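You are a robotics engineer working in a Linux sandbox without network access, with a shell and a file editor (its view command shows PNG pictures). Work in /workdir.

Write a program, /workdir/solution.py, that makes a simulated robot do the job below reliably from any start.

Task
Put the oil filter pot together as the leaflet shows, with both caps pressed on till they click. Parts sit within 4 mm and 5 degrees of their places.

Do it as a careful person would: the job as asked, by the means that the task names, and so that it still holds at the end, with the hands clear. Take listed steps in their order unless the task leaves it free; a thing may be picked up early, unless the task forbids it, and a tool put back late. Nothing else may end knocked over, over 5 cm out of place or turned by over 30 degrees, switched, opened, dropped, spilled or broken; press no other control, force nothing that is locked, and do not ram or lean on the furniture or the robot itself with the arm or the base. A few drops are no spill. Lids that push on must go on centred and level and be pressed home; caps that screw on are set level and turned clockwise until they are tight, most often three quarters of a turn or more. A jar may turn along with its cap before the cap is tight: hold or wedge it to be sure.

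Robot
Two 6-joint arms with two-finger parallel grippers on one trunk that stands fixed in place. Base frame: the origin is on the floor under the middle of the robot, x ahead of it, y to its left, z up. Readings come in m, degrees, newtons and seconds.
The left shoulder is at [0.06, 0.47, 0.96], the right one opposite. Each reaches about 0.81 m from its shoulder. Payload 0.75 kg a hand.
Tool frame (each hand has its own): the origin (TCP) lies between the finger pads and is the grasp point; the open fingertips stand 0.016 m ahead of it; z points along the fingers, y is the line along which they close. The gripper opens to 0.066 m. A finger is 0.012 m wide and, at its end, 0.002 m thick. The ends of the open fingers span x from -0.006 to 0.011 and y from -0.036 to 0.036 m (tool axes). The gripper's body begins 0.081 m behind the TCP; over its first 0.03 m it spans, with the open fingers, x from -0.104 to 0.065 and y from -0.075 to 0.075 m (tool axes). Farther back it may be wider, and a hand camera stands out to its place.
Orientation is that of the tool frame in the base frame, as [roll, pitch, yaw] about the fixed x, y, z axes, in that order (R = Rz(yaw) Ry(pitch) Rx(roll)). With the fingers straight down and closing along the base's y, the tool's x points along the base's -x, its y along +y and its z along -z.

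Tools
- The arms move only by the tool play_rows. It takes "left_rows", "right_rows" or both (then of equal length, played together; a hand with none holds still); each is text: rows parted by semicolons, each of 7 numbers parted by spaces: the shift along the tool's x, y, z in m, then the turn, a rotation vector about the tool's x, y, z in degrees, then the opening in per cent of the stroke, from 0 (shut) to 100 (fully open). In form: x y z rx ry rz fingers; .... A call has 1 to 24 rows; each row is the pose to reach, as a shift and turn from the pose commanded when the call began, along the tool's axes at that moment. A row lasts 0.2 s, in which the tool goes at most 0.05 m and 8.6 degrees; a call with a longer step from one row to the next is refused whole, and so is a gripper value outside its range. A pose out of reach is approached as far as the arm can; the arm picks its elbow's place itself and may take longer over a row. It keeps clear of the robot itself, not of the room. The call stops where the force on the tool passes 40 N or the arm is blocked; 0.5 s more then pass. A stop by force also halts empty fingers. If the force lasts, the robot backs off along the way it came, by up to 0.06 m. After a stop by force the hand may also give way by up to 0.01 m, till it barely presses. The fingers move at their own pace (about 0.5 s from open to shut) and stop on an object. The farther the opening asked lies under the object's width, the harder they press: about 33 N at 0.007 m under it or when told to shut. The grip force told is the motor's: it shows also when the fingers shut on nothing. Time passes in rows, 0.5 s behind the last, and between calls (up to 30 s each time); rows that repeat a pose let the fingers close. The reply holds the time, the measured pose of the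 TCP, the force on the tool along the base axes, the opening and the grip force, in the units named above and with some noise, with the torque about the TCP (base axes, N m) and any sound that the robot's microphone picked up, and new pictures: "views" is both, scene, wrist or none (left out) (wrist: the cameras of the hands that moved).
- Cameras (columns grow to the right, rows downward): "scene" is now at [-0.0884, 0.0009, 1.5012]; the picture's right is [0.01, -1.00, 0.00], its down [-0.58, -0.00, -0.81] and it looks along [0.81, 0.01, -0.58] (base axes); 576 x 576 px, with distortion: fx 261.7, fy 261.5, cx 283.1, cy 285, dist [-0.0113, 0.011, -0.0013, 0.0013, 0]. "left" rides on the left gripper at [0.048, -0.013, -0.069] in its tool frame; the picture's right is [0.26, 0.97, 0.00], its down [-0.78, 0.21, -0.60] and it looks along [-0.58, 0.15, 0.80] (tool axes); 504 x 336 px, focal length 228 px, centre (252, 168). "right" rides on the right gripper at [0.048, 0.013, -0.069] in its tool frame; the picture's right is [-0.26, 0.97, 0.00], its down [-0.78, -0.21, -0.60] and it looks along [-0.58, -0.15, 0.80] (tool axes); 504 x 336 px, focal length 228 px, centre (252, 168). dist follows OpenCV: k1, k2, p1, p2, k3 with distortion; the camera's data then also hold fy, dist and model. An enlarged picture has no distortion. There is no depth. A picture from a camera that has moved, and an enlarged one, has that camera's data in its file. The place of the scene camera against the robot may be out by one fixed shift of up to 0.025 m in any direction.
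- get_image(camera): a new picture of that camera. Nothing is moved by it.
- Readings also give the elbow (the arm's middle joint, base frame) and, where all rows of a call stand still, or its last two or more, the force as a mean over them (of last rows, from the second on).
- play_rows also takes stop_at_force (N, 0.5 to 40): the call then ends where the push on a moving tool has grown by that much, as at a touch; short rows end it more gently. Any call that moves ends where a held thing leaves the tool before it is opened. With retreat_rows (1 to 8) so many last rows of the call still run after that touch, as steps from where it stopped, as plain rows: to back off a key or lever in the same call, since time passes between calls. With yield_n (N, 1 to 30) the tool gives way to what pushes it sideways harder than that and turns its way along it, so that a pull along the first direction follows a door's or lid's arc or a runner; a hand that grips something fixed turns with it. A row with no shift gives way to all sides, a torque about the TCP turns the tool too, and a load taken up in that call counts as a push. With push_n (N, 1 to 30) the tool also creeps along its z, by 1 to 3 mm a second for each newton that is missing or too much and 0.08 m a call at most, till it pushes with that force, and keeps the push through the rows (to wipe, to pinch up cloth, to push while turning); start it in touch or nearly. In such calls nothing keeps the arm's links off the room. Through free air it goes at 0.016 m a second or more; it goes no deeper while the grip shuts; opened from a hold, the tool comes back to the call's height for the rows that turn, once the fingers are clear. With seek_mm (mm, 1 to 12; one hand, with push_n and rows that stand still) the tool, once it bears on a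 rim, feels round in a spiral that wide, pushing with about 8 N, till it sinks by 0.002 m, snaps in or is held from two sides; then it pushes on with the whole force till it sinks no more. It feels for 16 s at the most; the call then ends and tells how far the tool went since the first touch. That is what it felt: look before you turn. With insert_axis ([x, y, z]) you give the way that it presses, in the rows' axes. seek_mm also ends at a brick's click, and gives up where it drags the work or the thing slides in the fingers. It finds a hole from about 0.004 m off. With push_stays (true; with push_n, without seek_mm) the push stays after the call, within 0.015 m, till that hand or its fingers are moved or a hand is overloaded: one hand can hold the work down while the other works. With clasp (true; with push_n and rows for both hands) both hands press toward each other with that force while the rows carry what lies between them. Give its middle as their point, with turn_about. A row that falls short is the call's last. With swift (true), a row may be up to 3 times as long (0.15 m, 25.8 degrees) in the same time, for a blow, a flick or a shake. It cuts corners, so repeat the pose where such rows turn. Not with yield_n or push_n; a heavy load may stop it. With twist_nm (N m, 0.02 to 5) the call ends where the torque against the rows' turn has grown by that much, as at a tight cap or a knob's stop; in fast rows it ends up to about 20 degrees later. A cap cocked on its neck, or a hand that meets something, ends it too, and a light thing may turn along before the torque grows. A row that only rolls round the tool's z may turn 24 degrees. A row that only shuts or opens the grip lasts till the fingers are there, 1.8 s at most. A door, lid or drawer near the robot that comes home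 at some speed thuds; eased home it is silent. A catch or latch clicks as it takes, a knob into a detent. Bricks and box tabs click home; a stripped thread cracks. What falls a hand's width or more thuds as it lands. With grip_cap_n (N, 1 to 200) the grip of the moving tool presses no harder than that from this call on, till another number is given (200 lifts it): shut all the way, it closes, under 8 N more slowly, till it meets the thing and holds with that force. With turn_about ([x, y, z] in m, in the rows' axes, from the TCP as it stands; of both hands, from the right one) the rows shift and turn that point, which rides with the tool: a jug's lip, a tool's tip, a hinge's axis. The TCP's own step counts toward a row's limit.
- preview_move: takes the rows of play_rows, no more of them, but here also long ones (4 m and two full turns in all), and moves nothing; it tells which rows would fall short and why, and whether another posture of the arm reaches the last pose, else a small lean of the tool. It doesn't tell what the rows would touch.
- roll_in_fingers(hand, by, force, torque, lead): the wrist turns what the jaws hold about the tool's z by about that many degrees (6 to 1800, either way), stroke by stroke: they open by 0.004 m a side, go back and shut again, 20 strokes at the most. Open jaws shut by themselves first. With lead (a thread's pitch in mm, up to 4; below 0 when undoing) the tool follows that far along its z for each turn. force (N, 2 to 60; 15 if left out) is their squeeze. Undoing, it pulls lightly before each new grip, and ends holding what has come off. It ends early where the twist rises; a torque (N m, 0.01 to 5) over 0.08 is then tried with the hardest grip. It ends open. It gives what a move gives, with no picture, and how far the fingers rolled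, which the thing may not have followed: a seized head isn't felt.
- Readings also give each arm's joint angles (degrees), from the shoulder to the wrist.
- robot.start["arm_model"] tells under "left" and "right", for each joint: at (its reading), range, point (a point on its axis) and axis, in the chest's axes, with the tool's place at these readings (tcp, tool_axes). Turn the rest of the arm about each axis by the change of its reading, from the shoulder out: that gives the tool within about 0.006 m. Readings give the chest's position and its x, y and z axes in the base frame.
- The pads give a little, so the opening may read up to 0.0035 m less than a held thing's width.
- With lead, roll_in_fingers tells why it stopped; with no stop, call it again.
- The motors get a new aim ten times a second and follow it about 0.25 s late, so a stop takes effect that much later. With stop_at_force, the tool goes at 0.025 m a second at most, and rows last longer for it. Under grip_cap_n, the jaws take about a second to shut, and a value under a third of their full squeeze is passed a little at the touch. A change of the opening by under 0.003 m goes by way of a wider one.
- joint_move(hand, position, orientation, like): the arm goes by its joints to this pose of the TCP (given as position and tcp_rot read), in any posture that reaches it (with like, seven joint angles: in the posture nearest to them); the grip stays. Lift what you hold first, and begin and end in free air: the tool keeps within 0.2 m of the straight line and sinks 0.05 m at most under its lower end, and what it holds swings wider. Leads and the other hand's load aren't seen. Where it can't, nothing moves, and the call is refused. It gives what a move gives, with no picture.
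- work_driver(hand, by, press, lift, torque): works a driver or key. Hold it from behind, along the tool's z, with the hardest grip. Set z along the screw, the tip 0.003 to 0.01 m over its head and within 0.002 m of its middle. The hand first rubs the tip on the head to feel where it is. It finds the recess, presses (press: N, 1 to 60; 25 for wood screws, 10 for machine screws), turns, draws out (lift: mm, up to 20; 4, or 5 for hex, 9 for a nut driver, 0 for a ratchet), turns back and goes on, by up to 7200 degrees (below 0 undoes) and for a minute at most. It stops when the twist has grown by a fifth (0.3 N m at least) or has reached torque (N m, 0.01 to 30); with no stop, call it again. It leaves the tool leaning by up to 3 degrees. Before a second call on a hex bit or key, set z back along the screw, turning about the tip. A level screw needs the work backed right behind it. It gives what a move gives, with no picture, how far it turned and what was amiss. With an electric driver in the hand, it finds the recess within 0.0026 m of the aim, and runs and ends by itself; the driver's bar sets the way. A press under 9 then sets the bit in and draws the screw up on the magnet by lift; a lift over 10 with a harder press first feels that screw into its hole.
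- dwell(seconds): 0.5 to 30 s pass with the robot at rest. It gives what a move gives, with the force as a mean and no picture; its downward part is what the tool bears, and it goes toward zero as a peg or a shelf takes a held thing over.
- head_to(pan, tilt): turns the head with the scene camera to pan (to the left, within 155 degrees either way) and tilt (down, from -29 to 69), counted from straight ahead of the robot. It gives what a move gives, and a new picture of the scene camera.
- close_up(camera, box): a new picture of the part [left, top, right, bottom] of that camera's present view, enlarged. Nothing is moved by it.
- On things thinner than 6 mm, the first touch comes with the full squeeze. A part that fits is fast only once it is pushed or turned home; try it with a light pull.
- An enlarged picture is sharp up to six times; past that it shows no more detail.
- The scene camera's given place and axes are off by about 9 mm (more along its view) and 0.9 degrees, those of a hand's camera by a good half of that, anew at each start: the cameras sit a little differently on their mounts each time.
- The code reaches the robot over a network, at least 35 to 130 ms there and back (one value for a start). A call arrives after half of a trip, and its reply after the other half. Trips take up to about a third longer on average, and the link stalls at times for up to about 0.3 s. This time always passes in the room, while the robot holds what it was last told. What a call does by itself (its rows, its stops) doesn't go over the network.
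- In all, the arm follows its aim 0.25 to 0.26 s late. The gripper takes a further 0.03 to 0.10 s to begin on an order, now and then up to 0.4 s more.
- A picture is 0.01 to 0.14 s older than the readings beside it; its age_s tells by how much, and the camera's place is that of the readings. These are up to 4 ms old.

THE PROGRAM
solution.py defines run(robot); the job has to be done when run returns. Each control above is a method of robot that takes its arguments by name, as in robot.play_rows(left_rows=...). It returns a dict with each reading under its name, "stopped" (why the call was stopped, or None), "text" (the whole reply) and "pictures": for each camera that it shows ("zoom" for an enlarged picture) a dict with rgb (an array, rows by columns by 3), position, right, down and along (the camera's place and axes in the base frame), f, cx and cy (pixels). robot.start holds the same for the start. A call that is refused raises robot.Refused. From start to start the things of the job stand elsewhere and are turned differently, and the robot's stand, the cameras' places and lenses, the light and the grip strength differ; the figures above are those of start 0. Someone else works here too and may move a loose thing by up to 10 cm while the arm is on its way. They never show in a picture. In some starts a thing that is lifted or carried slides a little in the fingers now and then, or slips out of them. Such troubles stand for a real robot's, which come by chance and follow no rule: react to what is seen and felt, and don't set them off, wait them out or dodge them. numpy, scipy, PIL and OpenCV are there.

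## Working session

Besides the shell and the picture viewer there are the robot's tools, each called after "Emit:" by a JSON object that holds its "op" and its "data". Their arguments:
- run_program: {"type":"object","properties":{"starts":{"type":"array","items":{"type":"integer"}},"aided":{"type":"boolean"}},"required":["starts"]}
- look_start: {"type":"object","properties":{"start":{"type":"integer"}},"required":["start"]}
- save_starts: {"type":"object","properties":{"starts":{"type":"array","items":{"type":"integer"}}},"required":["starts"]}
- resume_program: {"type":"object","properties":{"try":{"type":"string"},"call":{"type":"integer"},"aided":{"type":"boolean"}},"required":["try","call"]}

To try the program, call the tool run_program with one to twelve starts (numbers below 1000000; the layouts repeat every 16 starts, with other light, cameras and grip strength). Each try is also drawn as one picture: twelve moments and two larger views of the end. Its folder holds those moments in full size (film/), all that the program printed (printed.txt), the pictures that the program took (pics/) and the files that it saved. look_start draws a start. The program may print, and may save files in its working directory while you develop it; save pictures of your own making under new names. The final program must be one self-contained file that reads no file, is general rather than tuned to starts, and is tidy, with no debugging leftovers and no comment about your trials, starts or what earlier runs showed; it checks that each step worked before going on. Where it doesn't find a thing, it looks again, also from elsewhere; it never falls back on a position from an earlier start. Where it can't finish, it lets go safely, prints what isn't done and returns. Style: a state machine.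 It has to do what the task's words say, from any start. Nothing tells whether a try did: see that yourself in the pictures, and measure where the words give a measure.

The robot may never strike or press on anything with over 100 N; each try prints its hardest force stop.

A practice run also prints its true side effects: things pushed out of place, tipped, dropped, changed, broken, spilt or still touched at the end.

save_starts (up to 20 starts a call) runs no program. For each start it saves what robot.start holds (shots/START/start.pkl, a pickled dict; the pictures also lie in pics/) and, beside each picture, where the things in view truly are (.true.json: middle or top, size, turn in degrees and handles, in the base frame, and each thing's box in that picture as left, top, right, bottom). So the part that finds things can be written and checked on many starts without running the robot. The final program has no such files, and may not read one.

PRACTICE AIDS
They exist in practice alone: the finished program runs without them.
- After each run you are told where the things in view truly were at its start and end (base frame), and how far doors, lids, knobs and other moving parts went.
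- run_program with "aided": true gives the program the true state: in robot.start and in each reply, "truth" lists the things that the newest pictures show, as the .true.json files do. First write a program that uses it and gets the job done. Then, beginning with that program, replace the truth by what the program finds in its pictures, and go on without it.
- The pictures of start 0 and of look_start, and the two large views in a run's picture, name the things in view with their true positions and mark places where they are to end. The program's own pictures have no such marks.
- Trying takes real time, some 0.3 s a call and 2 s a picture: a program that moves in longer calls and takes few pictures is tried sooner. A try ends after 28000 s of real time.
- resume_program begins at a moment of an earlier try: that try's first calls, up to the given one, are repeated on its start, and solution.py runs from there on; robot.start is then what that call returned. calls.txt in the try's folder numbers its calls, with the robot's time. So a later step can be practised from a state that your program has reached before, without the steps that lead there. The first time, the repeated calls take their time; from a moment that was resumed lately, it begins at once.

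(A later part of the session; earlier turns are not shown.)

```bash
cd /workdir && cat src/50_finding.py src/55_scene.py
```

```text
# ---------------------------------------------------------------- finding things in pictures

BOARD_HALF = np.array([0.1, 0.47])
WORK_AREA = np.array([(0.22, -0.56), (0.74, 0.72)])
SIGHT = 0.5
LARGE = ('pot', 'bowl', 'strainer', 'lid')
SMALL = ('support disc', 'felt ring', 'cartridge', 'clamp cap', 'spout cap')
# A circle on each part, as radius and height in mm, that shows its colour.
PAINT = {'pot': (67.5, 85), 'bowl': (63.5, 72.5), 'strainer': (61.5, 17), 'lid': (61.5, 11), 'support disc': (21.5, 9.5),
         'felt ring': (18, 10.5), 'cartridge': (17, 18.5), 'clamp cap': (10, 14.5), 'spout cap': (6, 18.5)}


def unhidden(view, points, others):
    """Which points show in the view, given the (shape, pose) of the things that may stand before them."""
    free = view.shows(view.project(points))
    for shape, pose in others:
        back = inverse(pose)
        free[free] = ~shape.blocks(apply(back, points[free]), apply(back, view.eye), 1.5 * MM)
    return free


def visible_outline(view, shape, others=()):
    def outline(pose):
        points, tangents = shape.edges(apply(inverse(pose), view.eye), 4 * view.pixel_size(pose[:3, 3]))
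        free = unhidden(view, apply(pose, points), others)
        return points[free], tangents[free], free.mean() if len(free) else 0.0
    return outline


def settle_on_edges(view, shape, start, expected, spread, others=(), reach=4):
    reaches = [r for r in (14, 10, 7, 5, 4, 3) if r <= reach] + [2, 2]
    return fit_outline(view, visible_outline(view, shape, others), start, expected, spread, reaches)


def refine(view, shape, expected, error, tilt, others):
    """Fit a body that lies within some error (m) and tilt (degrees) of where it is expected."""
    points, tangents, _ = visible_outline(view, shape, others)(expected)
    if len(points) < 12:
        return Fit(expected)
    points, tangents = apply(expected, points), tangents @ expected[:3, :3].T
    middle = points.mean(0)
    pixel, axes = view.pixel_size(middle), turn_onto(UP, unit(middle - view.eye))
    slack = int(np.clip(round(error / pixel / 12), 1, 3))
    deep = 2 * slack * pixel * np.linalg.norm(middle - view.eye) / shape.radius
    across = span(error, 1.5 * slack * pixel)
    shifts = lattice(across, across, span(error, deep)) @ axes.T
    scores = view.edge_scores(points, tangents, shifts, slack) - 0.08 * (shifts ** 2).sum(1) / error ** 2
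    fits = [settle_on_edges(view, shape, shifted(expected, shifts[i]), expected, [error] * 3 + [tilt, tilt, 1], others,
                            2 * slack + 3) for i in peaks(shifts @ axes[:, :2], scores, 2, 5 * slack * pixel)]
    return max(fits, key=lambda fit: fit.support)


def pose_vector(pose):
    """Place and tilt of a turned body."""
    return np.r_[pose[:3, 3], np.degrees([-pose[1, 2], pose[0, 2]])]


def combine(expected, spreads, sightings):
    """The poses of some bodies in one arm's frame that agree best with the sightings of both hands' cameras.

    sightings holds (index of the body, view, fit, whether the view is the other arm's).
    """
    count, centre = len(expected), expected[0][:3, 3]
    information = np.diag(1 / np.r_[np.ravel(spreads), [0.008] * 3, [0.8] * 2] ** 2)
    pull = np.zeros(len(information))
    for index, radius, view, fit, foreign in sightings:
        ray, lever = fit.pose[:3, 3] - view.eye, fit.pose[:3, 3] - centre
        noise = fit.covariance[:5, :5] + np.diag(np.array([0.25 * MM] * 3 + [0.3] * 2) ** 2)
        noise[:3, :3] += np.outer(ray, ray) * (0.2 * MM / radius) ** 2
        design = np.zeros((5, len(pull)))
        design[:, 5 * index:5 * index + 5] = np.eye(5)
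        if foreign:
            design[:, -5:] = np.eye(5)
            design[:3, -2:] = np.radians(np.cross(np.eye(3)[:2], lever)).T
        weight = design.T @ np.linalg.inv(noise)
        information += weight @ design
        pull += weight @ (pose_vector(fit.pose) - pose_vector(expected[index]))
    steps = np.linalg.solve(information, pull).reshape(-1, 5)[:count]
    return [frame(pose[:3, 3] + step[:3], turn([*step[3:], 0]) @ pose[:3, :3]) for pose, step in zip(expected, steps)]


def paint_of(view, name, pose, others=()):
    """Median colour of a part's face, and how speckled it is; None where it doesn't show."""
    local = circle(*np.array(PAINT[name]) * MM, 72)
    points = apply(pose, local[~SHAPES[name].blocks(local, apply(inverse(pose), view.eye), -0.4 * MM)])
    colours = view.colours(points[unhidden(view, points, others)])
    if len(colours) < 8:
        return None
    low, high = np.percentile(colours.sum(1), (10, 80))
    return np.median(colours, 0) + 1, (high - low) / (high + 30)


def sweep(view, shape, feet, rotation, slack):
    """Score a shape's outline at each of these places. Gives the places that are in sight, and their scores."""
    tops = feet + rotation[:, 2] * shape.height
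    feet = feet[view.frames(view.project(tops), -10) & (np.linalg.norm(tops - view.eye, axis=1) < SIGHT)]
    tiles = np.floor(feet[:, :2] / 0.07) @ [1000, 1]
    scores = np.zeros(len(feet))
    for tile in np.unique(tiles):
        middle = feet[tiles == tile].mean(0)
        points, tangents = shape.edges(rotation.T @ (view.eye - middle), 3 * view.pixel_size(middle))
        keep = np.linspace(0, len(points) - 1, min(len(points), 56)).astype(int)
        scores[tiles == tile] = view.edge_scores(points[keep] @ rotation.T, tangents[keep] @ rotation.T,
                                                 feet[tiles == tile], slack)
    return feet, scores


def work_area(step, heights):
    return lattice(*[np.arange(low, high, step) for low, high in WORK_AREA.T], heights)


def is_red(colour):
    return colour[0] > 0.9 * (colour[1] + colour[2])


def rough_sightings(view, name):
    """Where a large part may stand in a view whose camera pose isn't calibrated yet."""
    shape = BODIES[name]
    feet, scores = sweep(view, shape, work_area(0.006, BOARD_Z + span(0.036, 0.012)), np.eye(3), 2)
    found = []
    for i in peaks(feet[:, :2], scores, 4, 0.02):
        if scores[i] < 0.2:
            break
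        fit = settle_on_edges(view, shape, frame(feet[i]), frame(feet[i]), [0.02] * 3 + [6, 6, 1], reach=7)
        paint = paint_of(view, name, fit.pose) if fit.support > 0.55 and fit.seen > 0.5 else None
        if paint and is_red(paint[0]) == (name in ('pot', 'lid')) and abs(fit.pose[2, 3] - BOARD_Z) < 0.04 \
                and angle_between(fit.pose[:3, 2], UP) < 11:
            found.append(Sighting(view, name, fit))
    return found


class Sighting:
    """A part as one picture shows it. It keeps its place before the camera when the arm is calibrated anew."""

    def __init__(self, view, name, fit):
        self.view, self.name, self.fit = view, name, fit
        self.before_camera = inverse(view.pose) @ fit.pose
        self.score = fit.score

    @property
    def pose(self):
        return self.view.pose @ self.before_camera


def calibrate(hands, stands):
    """Find the errors of the joint readings by which each part stands level on the board in all of its sightings.

    stands holds a list of sightings for each part. Gives the parts' places.
    """
    arm_noise = np.diag(np.array([1.5 * MM] * 3 + [0.5] * 2) ** 2)
    whiten = {s: np.linalg.cholesky(np.linalg.inv(s.fit.covariance[:5, :5] + arm_noise)).T for g in stands for s in g}
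    spread = np.tile([2.5] * 6 + [4 * MM] * 3, len(hands))

    def misfits(x):
        errors = dict(zip(hands, (x[:len(spread)] * spread).reshape(-1, 9)))
        rows = [x[:len(spread)]]
        for group, place in zip(stands, x[len(spread):].reshape(-1, 2)):
            for s in group:
                hand = s.view.hand
                pose = hand.true_pose(s.view.joints, errors[hand]) @ hand.mount @ s.before_camera
                off = whiten[s] @ (pose_vector(pose) - (*place, BOARD_Z, 0, 0))
                rows.append(off / (1 + off @ off / 12) ** 0.25)
        return np.concatenate(rows)

    start = np.r_[np.concatenate([hand.errors for hand in hands]) / spread,
                  np.ravel([group[0].pose[:2, 3] for group in stands])]
    x = least_squares(misfits, start, x_scale='jac', max_nfev=15).x
    for hand, errors in zip(hands, (x[:len(spread)] * spread).reshape(-1, 9)):
        hand.errors = errors
    return [np.array([*place, BOARD_Z]) for place in x[len(spread):].reshape(-1, 2)]


# ---------------------------------------------------------------- the scene

class Scene:
    """What is known of the board and of the parts, and the means to find it out."""

    def __init__(self, hands):
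        self.hands = hands
        self.poses = {}
        self.board = None
        self.wood = {}

    def others(self, *names):
        return [(SHAPES[name], pose) for name, pose in self.poses.items() if name not in names]

    def partner(self, hand):
        return next(other for other in self.hands if other is not hand)

    def before(self, view, *names):
        """What may stand before these parts in a view."""
        return self.others(*names) + view.bystanders

    def place(self, name):
        return self.poses[name][:3, 3]

    # -- the first survey

    def find_large(self, views):
        """Find the large parts, and calibrate the arms on them. Gives the names of those that weren't seen."""
        rough = [s for view in views for name in LARGE for s in rough_sightings(view, name)]
        stands = {}
        while rough:
            def company(seed):
                near = [s for s in rough if s.name == seed.name and level_distance(s.pose, seed.pose) < 0.06]
                return list({s.view: s for s in sorted(near, key=lambda s: s.score)}.values())[::-1]
            group = max(map(company, rough), key=lambda group: sum(s.score ** 3 for s in group))
            stands[group[0].name] = group
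            rough = [s for s in rough if s.name not in stands and level_distance(s.pose, group[0].pose) > 0.1]
        for reach in (7, 4, None):
            stands = {name: group for name, group in stands.items() if group}
            places = calibrate(self.hands, list(stands.values()))
            self.poses = {name: frame(place) for name, place in zip(stands, places)}
            for view in views:
                view.pose = view.hand.true_pose(view.joints) @ view.hand.mount
            if reach:
                stands = {name: self.sightings(views, name, reach) for name in stands}
        return [name for name in LARGE if name not in self.poses]

    def sightings(self, views, name, reach):
        found, pose = [], self.poses[name]
        others = [(BODIES[other], p) for other, p in self.poses.items() if other != name]
        for view in views:
            if np.linalg.norm(pose[:3, 3] - view.eye) < SIGHT + 0.05:
                fit = settle_on_edges(view, BODIES[name], pose, pose, [0.02] * 3 + [6, 6, 1], others, reach)
                if fit.support > 0.55 and fit.seen > 0.45:
                    found.append(Sighting(view, name, fit))
        return found

    def find_spout(self, views):
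        """Turn the pot's model until spout and handle lie where the pictures show them."""
        shape, angles = SHAPES['pot'], np.arange(0, 360, 2)
        spout, handle = (sample_line(a, b, 8)[0] for a, b, _ in shape.tubes[1::2])
        scores = np.zeros(len(angles))
        for view in views:
            for k, angle in enumerate(angles if np.linalg.norm(self.place('pot') - view.eye) < SIGHT + 0.05 else ()):
                pose = frame(self.place('pot'), about_z(angle))
                eye = apply(inverse(pose), view.eye)
                points, tangents = join(side_lines(shape.tubes, eye, 0.006))
                free = ~BODIES['pot'].blocks(points, eye, 0) & view.shows(view.project(apply(pose, points)))
                if free.any():
                    scores[k] += free.mean() * view.edge_scores(apply(pose, points[free]), tangents[free] @ pose[:3, :3].T,
                                                                np.zeros((1, 3)), 1)[0]
                for line, sign in ((spout, 1), (handle, -1)):
                    colours = view.colours(apply(pose, line[~BODIES['pot'].blocks(line, eye, 0)]))
                    scores[k] += 0.02 * sign * np.sum(is_red(colours.T))
        self.poses['pot'] = frame(self.place('pot'), about_z(angles[scores.argmax()]))

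    def find_board(self, views):
        """Lay the board's rectangle where it is brighter inside than just outside, on both sides."""
        cell, best = 0.0025, -np.inf
        across, along = span(0.25, cell), span(0.75, 4 * cell)
        wide, long, strip = int(2 * BOARD_HALF[0] / cell), int(2 * BOARD_HALF[1] / 4 / cell), 6
        for yaw in span(3, 0.5):
            origin = frame((*self.place('pot')[:2], BOARD_Z), about_z(yaw))
            light = top_view(views, apply(origin, lattice(across, along, [0]))).reshape(len(across), -1)
            sides, ends = steps_in(light, strip), steps_in(light.T, 3).T
            sides = cv2.boxFilter(sides, -1, (long, 1), normalize=False)
            ends = cv2.boxFilter(ends, -1, (1, wide), normalize=False) / 4
            near, far = np.roll(sides, wide // 2, 0), -np.roll(sides, -wide // 2, 0)
            scores = near + far + 2 * np.minimum(near, far) + 2 * (np.roll(ends, long // 2, 1) - np.roll(ends, -long // 2, 1))
            scores[np.abs(across) > 0.1] = scores[:, np.abs(along) > 0.2] = -np.inf
            if scores.max() > best:
                i, j = np.unravel_index(scores.argmax(), scores.shape)
                best, self.board = scores.max(), origin @ frame((across[i], along[j], 0))

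    def learn_colours(self, views):
        """The board's colour in each camera is the measure for all others."""
        points = apply(self.board, lattice(span(0.085, 0.017), span(0.45, 0.015), [0]))
        for hand in self.hands:
            colours = [view.colours(points[unhidden(view, points, self.others())]) for view in views if view.hand is hand]
            self.wood[hand.side] = np.median(np.vstack(colours), 0) + 1

    # -- loose parts

    def resting_places(self, name, step, around=None, radius=None):
        """The ways a part can lie, as (rotation, feet): flat on board or counter, or aslant on the board's edge."""
        shape = BODIES[name]
        if around is None:
            feet = work_area(step, [BOARD_Z])
        else:
            feet = lattice(around[0] + span(radius, step), around[1] + span(radius, step), [BOARD_Z])
        out = (np.abs(apply(inverse(self.board), feet)[:, :2]) - BOARD_HALF).max(1)
        ways = [(np.eye(3), np.vstack([feet[out < 0.008],
                                       feet[out > shape.radius - 0.01] - UP * (BOARD_Z - COUNTER_Z)]))]
        for side in (1, -1):
            for tilt in (15, 20, 26, 33, 41) if name in SMALL else (6, 8, 11):
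                angle = np.radians(tilt)
                out = (BOARD_Z - COUNTER_Z) / np.tan(angle) - shape.foot_radius * np.cos(angle)
                if -0.004 < out < shape.foot_radius:
                    feet = lattice(side * (BOARD_HALF[0] + out + span(0.009, step)), span(BOARD_HALF[1], step),
                                   [COUNTER_Z - BOARD_Z + shape.foot_radius * np.sin(angle)])
                    ways.append((self.board[:3, :3] @ about_y(side * tilt), apply(self.board, feet)))
        for rotation, feet in ways:
            feet = feet[apply(inverse(self.board), feet)[:, 0] > -0.145]
            if around is not None:
                feet = feet[np.linalg.norm(feet[:, :2] - around[:2], axis=1) < radius]
            for other, pose in self.others(name):
                feet = feet[other.distance(apply(inverse(pose), feet + UP * 0.008)) > 0.5 * min(shape.radius, 0.03)]
            if len(feet):
                yield rotation, feet

    def recognise(self, view, name, around=None, radius=None):
        """The fits of a loose part in a view that have its outline and its colour, the best first."""
        shape, others = BODIES[name], self.before(view, name)
        pixel = view.pixel_size(around) if around is not None else 0.0015
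        step = float(np.clip(5 * pixel, 0.001, 0.003))
        slack = int(np.clip(round(0.6 * step / pixel), 1, 4))
        poses, scores = [], []
        for rotation, feet in self.resting_places(name, step, around, radius):
            feet, score = sweep(view, shape, feet, rotation, slack)
            best = peaks(feet, score, 5, shape.radius / 2)
            poses += [frame(feet[i], rotation) for i in best]
            scores += list(score[best])
        fits = []
        for i in peaks(np.reshape(poses, (-1, 4, 4))[:, :3, 3], np.array(scores), 5, 0.003):
            fit = settle_on_edges(view, shape, poses[i], poses[i], [0.004, 0.004, 0.002, 2.5, 2.5, 1], others, 2 * slack + 2)
            if fit.support > 0.45 and fit.seen > 0.45 and self.looks_like(view, name, fit.pose, others):
                fits.append(fit)
        return sorted(fits, key=lambda fit: -fit.score)

    def looks_like(self, view, name, pose, others):
        paint = paint_of(view, name, pose, others)
        if paint is None:
            return False
        if name in LARGE:
            return is_red(paint[0]) == (name in ('pot', 'lid'))
        (red, green, blue), speckle = paint[0] / self.wood[view.hand.side], paint[1]
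        return {'support disc': speckle > 0.4 and blue > red,
                'felt ring': speckle < 0.25 and green > 1.1 and blue > red,
                'cartridge': speckle < 0.3 and green < 0.7 and blue > red,
                'clamp cap': red > 1.0 and blue < 0.75 * red and green > 0.45 * red,
                'spout cap': speckle < 0.45 and green < 0.75 and blue > 0.9 * red}[name]

    def find_small(self, views, name):
        """Put a small part where the most views agree on it. Tells whether any shows it."""
        fits = [self.recognise(view, name) for view in views]
        best, most = None, 0.0
        for fit in (fit for group in fits for fit in group):
            votes = sum(max([other.score ** 3 for other in group if level_distance(other.pose, fit.pose) < 0.012], default=0)
                        for group in fits) + 0.01 * fit.score
            if votes > most:
                best, most = fit, votes
        if best:
            self.poses[name] = best.pose
        return best is not None


def top_view(views, points):
    """The mean logarithm of the brightness with which the views show these points; nan where none does."""
    total, count = np.zeros(len(points)), np.zeros(len(points))
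    for view in views:
        pixels = view.project(points)
        shown = view.shows(pixels) & (np.linalg.norm(points - view.eye, axis=1) < SIGHT + 0.1)
        total[shown] += np.log(view.rgb[view.index(pixels[shown])][:, 1] + 20.0)
        count += shown
    return np.where(count > 0, total / np.maximum(count, 1), np.nan)


def steps_in(light, strip):
    """How much brighter the strip after each row is than the strip before it."""
    rise = sum(np.roll(light, -k, 0) - np.roll(light, k, 0) for k in range(1, strip + 1)) / strip
    return np.clip(np.nan_to_num(rise), -0.6, 0.6)
```

```bash
cd /workdir && cat src/60_routes.py src/70_plans.py
```

```text
# ---------------------------------------------------------------- keeping clear, and choosing where to look from

# Boxes in the board's frame: the counter and the board, both a little low so that fingertips may come near them,
# then the room kept for the low and the tall things behind the board and for the leaflet beside it.
ROOM = np.array([[(-0.14, 1), (-2, 2), (-1, COUNTER_Z - BOARD_Z - 0.004)],
                 [(-0.1, 0.1), (-0.47, 0.47), (-1, -0.004)],
                 [(0.175, 1), (-2, 2), (-1, 0.015)],
                 [(0.27, 1), (-2, 2), (-1, 0.35)],
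                 [(-0.1, 0.13), (-1, -0.505), (-1, 0.26)]])
FAR = 0.04


def clearance(scene, hand, tools, gap, bodies, load=None):
    """How far a hand, its forearm and its load stay from the room and from the bodies, at each of the tool poses."""
    shape = hand_shape(round(gap / MM))
    skin = np.vstack([shape.skin] + ([apply(load.in_hand, SHAPES[load.name].skin)] if load else []))
    padding = np.r_[shape.padding, np.zeros(len(skin) - len(shape.skin)), np.full(6, 0.035)]
    tools = np.asarray(tools)
    points = np.hstack([apply_each(tools, skin), np.linspace(hand.elbow(tools), hand.wrist(tools), 6, axis=1)])
    low, high = points.min((0, 1)), points.max((0, 1))
    local = apply(inverse(scene.board), points).astype(np.float32)
    distance = np.minimum.reduce([box_distance(local, box) for box in ROOM])
    for body, pose in bodies:
        middle, reach = apply(pose, body.middle), body.ball + Shape.BORDER
        if box_distance(middle, zip(low, high)) < reach:
            near = np.nonzero(np.abs(points[..., 2] - middle[2]) < reach)
            inside = apply(inverse(pose), points[near])
            margin = 0.012 if isinstance(body, HandShape) else 0.0
            distance[near] = np.minimum(distance[near], body.distance(inside) - margin)
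    return np.minimum((distance - padding).min(1), FAR)


def lifted(hand, pose, height):
    """The joints for a pose so much higher, drawn in toward the shoulder as far as the reach demands."""
    pose = raised(pose, height)
    inward = unit((hand.shoulder - pose[:3, 3]) * [1, 1, 0])
    poses = np.array([shifted(pose, pull * inward) for pull in sorted(span(0.2, 0.01), key=abs)])
    poses = poses[hand.leeway(poses) > 1]
    return hand.joints_for(poses[0]) if len(poses) else None


def route(scene, hand, goal, bodies, load=None):
    """The lowest way to a pose that keeps clear of the bodies, as its corners' joints, and by how much it does."""
    ends, heights = (hand.pose, goal), (0, 0.04, 0.08, 0.13, 0.19, 0.26)
    gap = hand.gap if load else hand.opening
    at_ends = clearance(scene, hand, ends, gap, bodies, load)
    corners = {(end, height): lifted(hand, ends[end], height) for end in (0, 1) for height in heights[1:]}
    corners.update({(0, 0): hand.joints, (1, 0): hand.joints_for(goal)})

    @lru_cache(maxsize=None)
    def spare(first, second):
        a, b = corners[first], corners[second]
        if a is None or b is None:
            return -np.inf
        if first == second:
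            return np.inf
        tools = [hand.true_pose(joints) for joints in np.linspace(a, b, int(np.abs(a - b).max() / 4) + 5)]
        from_ends = np.array([[separation(tool, end)[0] for end in ends] for tool in tools])
        wanted = np.minimum((at_ends + 0.2 * from_ends).min(1), 0.022) - 0.003
        return (clearance(scene, hand, tools, gap, bodies, load) - wanted).min()

    best, most = None, -np.inf
    for up, down in sorted(((a, b) for a in heights for b in heights), key=lambda pair: sum(pair) + max(pair)):
        way = [(0, 0), (0, up), (1, down), (1, 0)]
        least = min(map(spare, way, way[1:]))
        if least > most:
            best, most = [corners[corner] for corner in list(dict.fromkeys(way))[1:]], least
        if most >= 0:
            break
    return best, most


def visible_from(hand, tools, points, bodies):
    """For each tool pose, which points the hand's camera would see."""
    lens = hand.lens()
    local = np.array([apply(inverse(tool), points) for tool in tools])
    seen = lens.shows(lens.project(local)) & lens.frames(lens.project(local), 15)
    eyes = np.broadcast_to(np.array([apply(tool, lens.eye) for tool in tools])[:, None], local.shape)
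    for body, pose in bodies:
        back = inverse(pose)
        seen[seen] = ~body.blocks(apply(back, np.broadcast_to(points, local.shape)[seen]), apply(back, eyes[seen]),
                                  0.5 * MM, 3 * MM)
    return seen


def stations(scene, hand, target, ranges, bodies):
    """The free tool poses from which the camera faces a point at one of these distances."""
    ray = hand.mount[:3, :3] @ unit(np.array([0, -0.25, 1]))
    tools = [frame(target - rotation @ (distance * ray + hand.mount[:3, 3]), rotation)
             for rotation in (tool_rotation(azimuth, lean) for azimuth in range(0, 360, 15) for lean in range(-30, 51, 10))
             for distance in ranges]
    tools = np.array(tools)[hand.leeway(np.array(tools)) > 4]
    return list(tools[clearance(scene, hand, tools, STROKE, bodies) > 0.02]) if len(tools) else []


# ---------------------------------------------------------------- how each part is taken, and where it goes

@dataclass(frozen=True)
class Handling:
    """In mm: the width that is gripped and the opening for it, the heights on the part that the fingertips may have,
    the top of the gripped face, how far back the hand waits, and how far from the part's axis it grips."""
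    width: float
    opening: float
    tips: tuple
    top: float
    back_off: float = 45
    offsets: tuple = (0,)


@dataclass(frozen=True)
class Seat:
    """The part that takes another, and in mm from the pot's foot the heights of that one's foot: when it is home,
    when it first could touch, when it is brought in, and the highest at which it may be let go."""
    host: str
    home: float
    entry: float
    approach: float
    release: float = None
    out: float = 0


HANDLING = {
    'pot': Handling(3.3, 30, (98,), 124.5, 60, (-63.9, 63.9)),
    'bowl': Handling(12, 30, (28, 34), 46, 65),
    'support disc': Handling(54, 66, (1.2,), 9),
    'felt ring': Handling(54, 66, (1.2,), 10),
    'cartridge': Handling(53.5, 66, (3,), 18),
    'clamp cap': Handling(34, 54, (3,), 14),
    'strainer': Handling(13.4, 34, (10, 15), 30, 55),
    'lid': Handling(29.4, 50, (36,), 51),
    'spout cap': Handling(23, 43, (4,), 18),
}
SEATS = {
    'bowl': Seat('pot', 55.5, 124.5, 142),
    'support disc': Seat('bowl', 59.5, 107.8, 128, 100),
    'felt ring': Seat('bowl', 68.5, 107.8, 128, 100),
    'cartridge': Seat('bowl', 78.5, 107.8, 128, 100),
    'clamp cap': Seat('bowl', 96.5, 107.8, 128),
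    'strainer': Seat('bowl', 114, 127.5, 147),
    'lid': Seat('strainer', 123.4, 130.5, 155),
    'spout cap': Seat('spout', 102, SPOUT_TOP, 136, out=SPOUT_OUT),
}
CAPS = ('clamp cap', 'spout cap')
LEANS = range(-30, 56, 5)
TURNS = np.array([frame(rotation=about_z(angle)) for angle in range(0, 360, 10)])


@dataclass
class Plan:
    """A part to be carried: by which hand, with the tool at which pose on it, and to which pose of the part."""
    name: str
    hand: Hand
    pick: np.ndarray
    in_hand: np.ndarray
    goal: np.ndarray
    final: bool
    cost: float

    def tool_for(self, pose):
        return pose @ inverse(self.in_hand)


def seat_pose(pot, name, height=None):
    seat = SEATS[name]
    return pot @ frame(np.array([seat.out, 0, seat.home if height is None else height]) * MM)


@lru_cache(maxsize=None)
def grips(name):
    """The tool's poses in a part's frame, each to be turned about its axis, with what their lean costs."""
    handling, found = HANDLING[name], []
    for lean, tip, offset in product(LEANS, handling.tips, handling.offsets):
        rotation, angle = tool_rotation(0, lean), np.radians(lean)
        lead = np.clip((handling.top - tip) / 2 * np.tan(angle), -5, 5)
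        on_part = np.array([0, offset, tip + (5 - abs(lead)) * abs(np.sin(angle))]) * MM
        found.append((frame(on_part - rotation @ (PINCH_X + lead * MM, 0, TIP_Z), rotation),
                      ((lean - 2) / 22) ** 2 + (tip - handling.tips[0]) / 4))
    return sorted(found, key=lambda option: option[1])


def backed_off(tools, name, share=1.0):
    return shifted(tools, unit(UP - tools[..., :3, 2]) * HANDLING[name].back_off * MM * share)


def strain(scene, hand, stages, gap, bodies):
    """What each of some short ways of the tool costs in reach and in room; infinite where it can't be done.

    stages holds the tool poses of all the ways, first at their lower ends and last at their upper ones.
    """
    leeways = np.minimum(hand.leeway(stages[0]), hand.leeway(stages[-1]))
    costs = np.where(leeways > 2, np.maximum(1 - leeways / 14, 0) * 3, np.inf)
    for index, tools in enumerate(stages):
        able = costs < np.inf
        if able.any():
            rooms = clearance(scene, hand, tools[able], gap, bodies)
            cramped = np.maximum((0.01 + 0.004 * index) - rooms, 0) / (0.005 + 0.006 * index)
            costs[able] += np.where(rooms > 3 * MM, cramped, np.inf)
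    return costs


def pick_costs(scene, hand, name, pose, tools):
    return strain(scene, hand, [backed_off(tools, name, share) for share in (0, 0.45, 1)], HANDLING[name].opening * MM,
                  scene.others(name) + [(SHAPES[name], pose)])


def easiest_pick(scene, hand, name, pose, grip):
    tools = pose @ TURNS @ grip
    costs = pick_costs(scene, hand, name, pose, tools)
    return costs.min(), tools[costs.argmin()]


def easiest_fit(scene, hand, name, grip):
    """The cost of bringing a part to its seat with this grip, and the part's pose where it is let go."""
    seat, pot, gap = SEATS[name], scene.poses['pot'], (HANDLING[name].width + 8) * MM
    earlier = list(SEATS)[:list(SEATS).index(name)]
    bodies = scene.others(*earlier, name) + [(SHAPES[other], seat_pose(pot, other)) for other in earlier]
    height = seat.home
    if seat.release:
        heights = np.r_[np.arange(seat.home + 3, seat.release, 3), seat.release]
        skin = apply(grip, hand_shape(round(gap / MM)).skin)
        rooms = [SHAPES['bowl'].distance(skin + UP * (h - SEATS['bowl'].home) * MM).min() for h in heights]
        height = next((h for h, room in zip(heights, rooms) if room > 3.5 * MM), seat.release)
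    poses = seat_pose(pot, name, height) @ TURNS
    stages = [raised(poses @ grip, share * (seat.approach - height) * MM) for share in (0, 0.45, 1)]
    costs = strain(scene, hand, stages, gap, bodies)
    return costs.min() + (height - seat.home) / 25, poses[costs.argmin()]


def free_spots(scene, name):
    """Places on the board where a part may be put by, with the room round each."""
    radius = SHAPES[name].radius
    spots = apply(scene.board, lattice(span(BOARD_HALF[0] - 0.7 * radius - 0.02, 0.02), span(0.42, 0.02), [0]))
    skins = np.vstack([apply(pose, shape.skin) for shape, pose in scene.others(name)])
    rooms = np.linalg.norm(spots[:, None, :2] - skins[:, :2], axis=2).min(1) - radius
    return spots[rooms > 0.012], rooms[rooms > 0.012]


def plan_part(scene, name):
    """The easiest way to bring a part to its seat; failing that, to a spot from which it can go there."""
    pose, picks, fits = scene.poses[name], [], []
    best = Plan(name, None, None, None, None, False, np.inf)
    for (grip, leaning), hand in product(grips(name), scene.hands):
        if leaning + 1.5 > best.cost < 9:
            break
        pick_cost, pick = easiest_pick(scene, hand, name, pose, grip)
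        fit_cost, goal = easiest_fit(scene, hand, name, grip)
        if pick_cost + fit_cost + leaning < best.cost:
            best = Plan(name, hand, pick, inverse(grip), goal, True, pick_cost + fit_cost + leaning)
        picks += [(pick_cost + leaning, hand, grip, pick)] * int(pick_cost < np.inf)
        fits += [(fit_cost + leaning, hand, grip)] * int(fit_cost < np.inf)
    if best.cost > 9 and picks and fits:
        picks, fits = (sorted(options, key=lambda option: option[0])[:4] for options in (picks, fits))
        spots, rooms = free_spots(scene, name)
        reach = [np.linalg.norm((spots - option[1].shoulder)[:, :2], axis=1) for option in (picks[0], fits[0])]
        merits = np.minimum(rooms, 0.06) - 2 * np.maximum(np.max(reach, 0) - 0.52, 0) \
            - 0.1 * np.linalg.norm(spots - pose[:3, 3], axis=1)
        for spot in (frame(spots[k]) for k in peaks(spots, merits, 8, 0.03)):
            onward = min(cost + easiest_pick(scene, hand, name, spot, grip)[0] for cost, hand, grip in fits)
            for cost, hand, grip, pick in picks if onward < np.inf else ():
                down_cost, down = easiest_pick(scene, hand, name, spot, grip)
                if cost + onward + 0.3 * down_cost < best.cost:
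                    best = Plan(name, hand, pick, inverse(grip), down @ inverse(grip), False, cost + onward + 0.3 * down_cost)
    return best if best.cost < np.inf else None
```

```bash
cd /workdir && cat src/80_job.py dev/devrun.py dev/mk.sh dev/off.py dev/sk.py dev/p1.py dev/lib.py
```

```text
# ---------------------------------------------------------------- the job

PARKED = {'left': (0.34, 0.50, 1.30, -15, 65), 'right': (0.30, -0.36, 1.32, 20, 65)}
SURVEY = {'left': [(0.34, 0.30, 1.18, -90, 30), (0.48, 0.31, 1.15, -80, 10), (0.42, 0.42, 1.17, -90, 0),
                   (0.39, 0.37, 1.16, 50, -10), (0.47, 0.38, 1.19, 100, -20)],
          'right': [(0.28, -0.23, 1.18, 20, 15), (0.32, -0.23, 1.2, 0, 15), (0.32, -0.15, 1.14, 70, 0),
                    (0.41, -0.17, 1.14, 80, 15)]}


def stance(x, y, z, azimuth, lean):
    return frame((x, y, z), tool_rotation(azimuth, lean))


def outline_points(name, pose):
    return np.vstack([apply(pose, circle(radius, height, 12)) for radius, height in SHAPES[name].rims])


class Job:
    def __init__(self, robot):
        reply = dict(robot.start)
        self.hands = [Hand(robot, side, reply) for side in ('left', 'right')]
        self.scene = Scene(self.hands)
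        self.fitted = []
        self.plan = self.host = None

    # -- helpers

    def look(self, hand, points=None):
        view = hand.look(points)
        view.bystanders = [self.scene.partner(hand).body]
        return view

    def travel(self, hand, goal, load=None):
        bodies = self.scene.others(load and load.name) + [self.scene.partner(hand).body]
        corners, spare = route(self.scene, hand, goal, bodies, load)
        note('travel', hand.side, len(corners), round(spare * 1000))
        return hand.swing(corners)

    def host_of(self, name):
        seat = SEATS[name]
        if seat.host == 'spout':
            return seat_pose(self.scene.poses['pot'], name, 0)
        return self.scene.poses[seat.host]

    def station_observer(self):
        plan, scene = self.plan, self.scene
        observer, seat = scene.partner(plan.hand), SEATS[plan.name]
        waiting = raised(plan.goal, BOARD_Z + (seat.entry + 7) * MM - plan.goal[2, 3])
        worker = hand_shape(round(HANDLING[plan.name].width))
        bodies = scene.others(plan.name) + [(worker, plan.tool_for(waiting)), (SHAPES[plan.name], waiting)]
        obstacles = bodies + [(worker, plan.tool_for(pose)) for pose in (plan.goal, raised(waiting, 0.04))] + [plan.hand.body]
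        target = np.array([*plan.goal[:2, 3], BOARD_Z + seat.entry * MM])
        tools = stations(scene, observer, target, (0.2, 0.24, 0.28, 0.32, 0.36), obstacles)
        if clearance(scene, observer, [observer.pose], STROKE, obstacles)[0] > 0.015:
            tools.append(observer.pose)
        part, host = (np.vstack([apply(pose, circle(radius + 0.002, height + 0.002, 10)) for radius, height in SHAPES[name].rims])
                      for name, pose in ((plan.name, waiting), (seat.host, self.host_of(plan.name))))
        seen = visible_from(observer, tools, np.vstack([part, host]), bodies)
        rays = np.array([target - apply(tool, observer.mount[:3, 3]) for tool in tools])
        own = unit((target - apply(plan.tool_for(waiting), plan.hand.mount[:3, 3]))[:2])
        merits = np.sqrt(seen[:, :len(part)].mean(1) * seen[:, len(part):].mean(1)) - 0.8 * np.linalg.norm(rays, axis=1) \
            - 0.25 * (unit(rays)[:, :2] @ own) ** 2 - 1.5 * (unit(rays)[:, 2] + 0.62) ** 2 + 0.08 * np.array([separation(tool, observer.pose)[0] < 0.002 for tool in tools])
        best = tools[merits.argmax()]
        note('observer', len(tools), merits.max().round(2), rays[merits.argmax()].round(2))
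        if separation(best, observer.pose)[0] > 0.002:
            self.travel(observer, best)

    def measure(self, error):
        """See from both hands where the held part and its seat are. Gives the part's pose."""
        plan, scene = self.plan, self.scene
        names, expected = (plan.name, SEATS[plan.name].host), (plan.hand.pose @ plan.in_hand, self.host)
        sightings = []
        for hand in (plan.hand, scene.partner(plan.hand)):
            foreign = hand is not plan.hand
            view = self.look(hand, np.vstack([outline_points(*pair) for pair in zip(names, expected)]))
            for index, (name, pose) in enumerate(zip(names, expected)):
                others = scene.before(view, *names) + [(SHAPES[names[1 - index]], expected[1 - index])]
                fit = refine(view, BODIES[name], pose, error + 0.004 * foreign, (5, 1.5)[index], others)
                note('  ', hand.side, name, 'sup %.2f seen %.2f' % (fit.support, fit.seen), ((pose_vector(fit.pose) - pose_vector(pose)) * [1e3, 1e3, 1e3, 1, 1]).round(1))
                sketch(view, name, fit, others)
                if fit.support > 0.55 and fit.seen > 0.2:
                    sightings.append((index, SHAPES[name].radius, view, fit, foreign))
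        part, self.host = combine(expected, [[error] * 3 + [4, 4], [error] * 3 + [0.7, 0.7]], sightings)
        plan.in_hand = inverse(plan.hand.pose) @ part
        return part

    def over_seat(self, height):
        """The tool's pose that holds the part over its seat, with its foot at a height in mm above the pot's."""
        plan, host = self.plan, SEATS[self.plan.name].host
        part = plan.hand.pose @ plan.in_hand
        above = (height - (SEATS[host].home if host in SEATS else 0)) * MM
        return plan.tool_for(frame(apply(self.host, UP * above), turn_onto(part[:3, 2], self.host[:3, 2]) @ part[:3, :3]))

    def foot_height(self):
        host = SEATS[self.plan.name].host
        return (inverse(self.host) @ self.plan.hand.pose @ self.plan.in_hand)[2, 3] / MM + (SEATS[host].home if host in SEATS else 0)

    # -- states

    def prepare(self):
        for hand in self.hands:
            hand.swing([hand.joints_for(stance(*PARKED[hand.side]))])
            found = hand.find_fingers(hand.look(), False)
            picture = hand.robot.close_up(camera=hand.side, box=[102, 30, 402, 230])['pictures']['zoom']
            note('fingers', found, hand.find_fingers(hand.view_of(picture, STROKE), found))
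        return 'survey'

    def survey(self):
        views = []
        for hand in self.hands:
            for spot in SURVEY[hand.side]:
                hand.swing([hand.joints_for(stance(*spot))])
                views.append(hand.look())
        scene = self.scene
        note('missing', scene.find_large(views))
        scene.find_spout(views)
        scene.find_board(views)
        scene.learn_colours(views)
        for name in SMALL:
            note(name, scene.find_small([view for view in views if view.hand.side == 'left'], name))
        note({name: (pose[:3, 3] * 1000).round().tolist() for name, pose in scene.poses.items()})
        return 'choose'

    def choose(self):
        if len(self.fitted) == len(SEATS):
            return 'finish'
        self.plan = plan_part(self.scene, list(SEATS)[len(self.fitted)])
        note('PLAN', self.plan.name, self.plan.hand.side, self.plan.final, round(self.plan.cost, 1))
        return 'approach'

    def approach(self):
        plan, scene = self.plan, self.scene
        hand, name = plan.hand, plan.name
        hand.opening = STROKE
        self.travel(hand, backed_off(plan.pick, name))
        pose = scene.poses[name]
        view = self.look(hand, apply(pose, circle(SHAPES[name].radius + 0.018, SHAPES[name].height / 2, 12)))
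        fits = scene.recognise(view, name, pose[:3, 3], 0.02)
        note('seen', [(round(f.support, 2), round(f.seen, 2), ((pose_vector(f.pose) - pose_vector(pose)) * [1e3, 1e3, 1e3, 1, 1]).round(1)) for f in fits[:2]])
        fit = refine(view, BODIES[name], fits[0].pose, 0.004, 1.5, scene.before(view, name))
        sketch(view, name, fit, scene.before(view, name))
        note('refined', round(fit.support, 2), ((pose_vector(fit.pose) - pose_vector(pose)) * [1e3, 1e3, 1e3, 1, 1]).round(1))
        part = plan.pick @ plan.in_hand
        scene.poses[name] = frame(fit.pose[:3, 3], turn_onto(part[:3, 2], fit.pose[:3, 2]) @ part[:3, :3])
        plan.pick = plan.tool_for(scene.poses[name])
        return 'grasp'

    def grasp(self):
        plan = self.plan
        hand, name = plan.hand, plan.name
        hand.opening = HANDLING[name].opening * MM
        hand.settle(backed_off(plan.pick, name, 0.8), 2 * MM, 3)
        hand.slide(backed_off(plan.pick, name, 0.45))
        stopped = hand.slide(raised(plan.pick, 0.003), 0.025, stop_at_force=12)
        hand.settle(plan.pick, 1.2 * MM, 3)
        note('down', stopped, ((hand.pose - plan.pick)[:3, 3] * 1000).round(1), hand.force)
        hand.set_fingers(0)
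        note('gap', hand.gap, ((hand.pose - plan.pick)[:3, 3] * 1000).round(1))
        plan.in_hand = inverse(hand.pose) @ self.scene.poses[name]
        plan.in_hand[1, 3] = 0
        hand.slide(backed_off(plan.pick, name))
        note('lifted', hand.gap, hand.reply['stopped'])
        return 'carry' if plan.final else 'set_down'

    def set_down(self):
        plan = self.plan
        hand, down = plan.hand, plan.tool_for(plan.goal)
        self.travel(hand, backed_off(down, plan.name, 0.6), plan)
        hand.slide(raised(down, 0.01))
        hand.slide(raised(down, -0.005), 0.025, stop_at_force=6)
        self.scene.poses[plan.name] = plan.goal
        hand.set_fingers(HANDLING[plan.name].opening * MM)
        hand.slide(backed_off(down, plan.name))
        return 'choose'

    def carry(self):
        plan = self.plan
        self.station_observer()
        waiting = raised(plan.goal, BOARD_Z + SEATS[plan.name].approach * MM - plan.goal[2, 3])
        self.travel(plan.hand, plan.tool_for(waiting), plan)
        self.host = self.host_of(plan.name)
        return 'align'

    def align(self):
        plan = self.plan
        seat = SEATS[plan.name]
        for error in (0.007, 0.003):
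            self.measure(error)
            goal = self.over_seat(seat.entry + 7)
            note('align', ((goal - plan.hand.pose)[:3, 3] * 1000).round(1), round(separation(goal, plan.hand.pose)[1], 1))
            plan.hand.settle(goal)
        return 'insert'

    def insert(self):
        plan = self.plan
        hand, seat = plan.hand, SEATS[plan.name]
        depth = (plan.goal[2, 3] - BOARD_Z) / MM if seat.release else seat.home - 5
        hand.slide(self.over_seat(seat.entry + 3))
        note('off', ((hand.pose - self.over_seat(seat.entry + 3))[:3, 3] * 1000).round(1))
        stopped = hand.slide(self.over_seat(depth), 0.02, stop_at_force=7)
        note('inserted', stopped, round(self.foot_height(), 1), depth, hand.force, hand.reply.get('sound'), ((hand.pose - self.over_seat(depth))[:3, 3] * 1000).round(1))
        return 'press' if plan.name in CAPS else 'release'

    def press(self):
        hand = self.plan.hand
        for k in range(8):
            hand.slide(raised(hand.pose, -0.002))
            note('press', round(self.foot_height(), 1), hand.force, [l for l in hand.reply['text'].split('\n') if 'sound' in l or 'heard' in l])
            if hand.force[2] > 28 or 'click' in hand.reply['text']:
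                break
        return 'release'

    def release(self):
        plan = self.plan
        hand = plan.hand
        hand.set_fingers((HANDLING[plan.name].width + 8) * MM)
        hand.slide(raised(hand.pose, (SEATS[plan.name].approach - self.foot_height()) * MM))
        hand.set_fingers(STROKE)
        self.scene.poses[plan.name] = seat_pose(self.scene.poses['pot'], plan.name)
        self.fitted.append(plan.name)
        for looker in self.hands:
            self.look(looker, outline_points(plan.name, self.scene.poses[plan.name]))
        return 'choose'

    def finish(self):
        for hand in self.hands:
            self.travel(hand, stance(*PARKED[hand.side]))


def run(robot):
    job, state = Job(robot), 'prepare'
    while state:
        state = getattr(job, state)()


# ---- development wrapper (not part of the final program)
import pickle as _pickle, base64 as _b64, time as _time, traceback as _tb
np.set_printoptions(suppress=True, linewidth=200, legacy='1.25')
class Recorder:
    def __init__(s, robot):
        s._r = robot; s.start = robot.start; s.Refused = robot.Refused; s.log = []; s.truth = {}; s.tag = None; s.notes = []; s.snaps = []; s.sketches = []
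        s._note('start', {}, robot.start)
    def _note(s, name, kw, r):
        for t in r.get('truth') or []: s.truth[t['name']] = t
        r = dict(r); r['pictures'] = {c: {**{k: v for k, v in p.items() if k != 'rgb'}, 'png': cv2.imencode('.png', p['rgb'])[1]} for c, p in (r.get('pictures') or {}).items()}
        s.log.append(dict(name=name, kw=kw, r=r, tag=s.tag))
    def __getattr__(s, name):
        def call(**kw):
            r = getattr(s._r, name)(**kw); s._note(name, kw, r); return r
        return call
    def save(s):
        _pickle.dump(s.log, open('log.pkl', 'wb')); _pickle.dump(s.snaps, open('snaps.pkl', 'wb')); _pickle.dump(s.sketches, open('sketches.pkl', 'wb'))
        open('notes.txt', 'w').write('\n'.join(s.notes) + '\n')
_rec = None
_first = 0
def note(*a): _rec.notes.append('%d ' % (len(_rec.log) - 1 + _first) + ' '.join(map(str, a)))
def sketch(view, name, fit, others):
    p = visible_outline(view, BODIES[name], others)(fit.pose)[0]
    _rec.sketches.append((len(_rec.log) - 1, name, view.project(apply(fit.pose, p)), fit.pose, view.pose))
def _freeze(x):
    if isinstance(x, Hand): return ('hand', x.side)
    if isinstance(x, Plan): return ('plan', {k: _freeze(v) for k, v in vars(x).items()})
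    return x
def _thaw(x, job):
    if isinstance(x, tuple) and x and isinstance(x[0], str) and x[0] == 'hand': return next(h for h in job.hands if h.side == x[1])
    if isinstance(x, tuple) and x and isinstance(x[0], str) and x[0] == 'plan': return Plan(**{k: _thaw(v, job) for k, v in x[1].items()})
    return x
def _snap(job):
    return _pickle.dumps(dict(job={k: _freeze(v) for k, v in vars(job).items() if k not in ('hands', 'scene', 'views')},
        scene={k: v for k, v in vars(job.scene).items() if k != 'hands'},
        hands=[{k: v for k, v in vars(h).items() if k not in ('robot', 'reply')} for h in job.hands]))
def _restore(robot, blob):
    d = _pickle.loads(blob); start = robot.start
    robot.start = {**start, 'pictures': {s: dict(position=[0, 0, 0], right=[1, 0, 0], down=[0, 1, 0], along=[0, 0, 1]) for s in ('left', 'right')}}
    job = Job(robot)
    for h, v in zip(job.hands, d['hands']): vars(h).update(v)
    vars(job.scene).update(d['scene']); vars(job).update({k: _thaw(v, job) for k, v in d['job'].items()})
    return job
def run(robot):
    global _rec, _first
    _rec = Recorder(robot); t0 = _time.time()
    try:
        if 'RESUME' in globals(): _first, state, blob = _pickle.loads(_b64.b64decode(RESUME)); job = _restore(_rec, blob)
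        else: job, state = Job(_rec), 'prepare'
        while state:
            _rec.tag = state; _rec.snaps.append((len(_rec.log) - 1 + _first, state, _snap(job)))
            note('==', state, '%.0fs cpu %.0f' % (_time.time() - t0, _time.process_time()))
            if 'STOP' in globals() and STOP(job, state): break
            state = getattr(job, state)()
    except Exception:
        note(_tb.format_exc()); raise
    finally: _rec.save()
#!/bin/bash
# usage: mk.sh [-r RUN CALL [STATE]] [extra.py ...]
cd /workdir; : > /tmp/resume.py
if [ "$1" = "-r" ]; then python3 - "$2" "$3" > /tmp/resume.py <<'P'
import sys,glob,pickle,base64
S=pickle.load(open(glob.glob(f'/workdir/runs/{sys.argv[1]}*')[0]+'/snaps.pkl','rb'))
c,_,st=sys.argv[2].partition(':')
s=[s for s in S if s[0]==int(c) and (not st or s[1]==st)][0]; print('RESUME = %r'%base64.b64encode(pickle.dumps(s))); print('resume',s[:2],file=sys.stderr)
P
shift 3; fi
cat src/*.py "$@" /tmp/resume.py dev/devrun.py > solution.py; python3 -c "import ast;ast.parse(open('solution.py').read())"
# offline: rebuild the job at a snapshot and the view of a call
from lib import *
exec(open('/workdir/dev/devrun.py').read().split('def run(robot)')[0])
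def note(*a): print(*a)
def sketch(*a): pass
class Stub:
    pass
def at(run,call):
    d=glob.glob(f'/workdir/runs/{run}*')[0]; L=load(run); S=_pickle.load(open(d+'/snaps.pkl','rb')); first=S[0][0]
    s=[s for s in S if s[0]<call][-1]; r=Stub(); r.start=[e['r'] for e in L[:call-first+1] if 'left_position' in e['r']][-1]
    job=_restore(r,s[2]); e=L[call-first]; view=None
    if e['r']['pictures']:
        h=[h for h in job.hands if h.side==e['kw']['camera']][0]
        view=h.view_of(list(e['r']['pictures'].values())[0],h.gap); view.bystanders=[job.scene.partner(h).body]
    return job,view
# sk.py RUN FROM TO [cols width]: pictures of a run with the fitted outlines
from lib import *
d=glob.glob(f'/workdir/runs/{sys.argv[1]}*')[0]; L=load(sys.argv[1]); K=pickle.load(open(d+'/sketches.pkl','rb')); first=pickle.load(open(d+'/snaps.pkl','rb'))[0][0]
ims=[]; pick=[int(x) for x in sys.argv[2].split(',')] if ',' in sys.argv[2] else range(int(sys.argv[2]),int(sys.argv[3])+1)
for i,e in enumerate(L):
    if i+first in pick and i:
        for p in e['r']['pictures'].values():
            im=cv2.resize(p['rgb'],None,fx=2,fy=2,interpolation=cv2.INTER_CUBIC)
            for n,k in enumerate([k for k in K if k[0]==i]):
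                for u in (k[2]+.5)*2-.5: cv2.circle(im,(int(u[0]*16),int(u[1]*16)),26,[(0,255,0),(0,255,255),(255,0,255)][n%3],-1,cv2.LINE_AA,4)
            cv2.putText(im,f"{i+first} {e['kw']['camera']} {e['tag']}",(5,36),0,1.2,(255,255,0),3); ims.append(im)
cols=int(sys.argv[4]) if len(sys.argv)>4 else 4
sv('/tmp/a.png',tile(ims,cols,int(sys.argv[5]) if len(sys.argv)>5 else 450)); print(len(ims))
from cover import *
class Rb: start=load('008_start9')[0]['r']
def scene_of(k):
    H=[Hand(Rb,s,dict(Rb.start)) for s in('left','right')]; S=Scene(H); Ly=layout(k); S.board=Ly.pop('board'); S.poses=Ly; return S
def show(p):
    if p is None: return 'NONE'
    lean=angle_between(p.in_hand[:3,2],-UP)*np.sign(p.in_hand[0,2]*-1)
    return '%s%s %d c%.1f'%(p.hand.side[0],'' if p.final else ' RELAY',round(lean),p.cost)+(' z%d'%round((p.goal[2,3]-BOARD_Z)*1000) if SEATS.get(p.name) and SEATS[p.name].release and p.final else '')
if __name__=='__main__':
  for k in map(int,sys.argv[1:]):
    S=scene_of(k); t0=time.time(); out=[]
    for n in SEATS:
        if n in S.poses: out.append(n[:5]+': '+show(plan_part(S,n)))
        S.poses[n]=seat_pose(S.poses['pot'],n)
    print(k,' | '.join(out),'%.0fs'%(time.time()-t0),flush=True)
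import glob,pickle,sys,os,time
for f in sorted(glob.glob('/workdir/src/*.py')): exec(compile(open(f).read(),f,'exec'))
def load(run):
    d=glob.glob(f'/workdir/runs/{run}*')[0]
    L=pickle.load(open(d+'/log.pkl','rb'))
    for e in L:
        for p in (e['r'].get('pictures') or {}).values():
            if 'png' in p: p['rgb']=cv2.imdecode(p.pop('png'),1)
    return L
def sv(f,im): cv2.imwrite(f,im[...,::-1])
def dots(v,Xs,k=1,col=(0,255,0),im=None):
    if im is None: im=cv2.resize(v.rgb,None,fx=k,fy=k,interpolation=cv2.INTER_CUBIC)
    for X in Xs:
        for u in (v.project(X)+.5)*k-.5:
            if np.all(np.abs(u)<5000): cv2.circle(im,(int(u[0]*16),int(u[1]*16)),10,col,-1,cv2.LINE_AA,4)
    return im
def tile(ims,cols,w=None):
    if w: ims=[cv2.resize(i,(w,int(i.shape[0]*w/i.shape[1])),interpolation=cv2.INTER_AREA) for i in ims]
    H=max(i.shape[0] for i in ims); W=max(i.shape[1] for i in ims)
    M=np.zeros((H*((len(ims)+cols-1)//cols),W*cols,3),np.uint8)
    for k,i in enumerate(ims): M[(k//cols)*H:(k//cols)*H+i.shape[0],(k%cols)*W:(k%cols)*W+i.shape[1]]=i
    return M
np.set_printoptions(suppress=True,linewidth=200,legacy='1.25')
```

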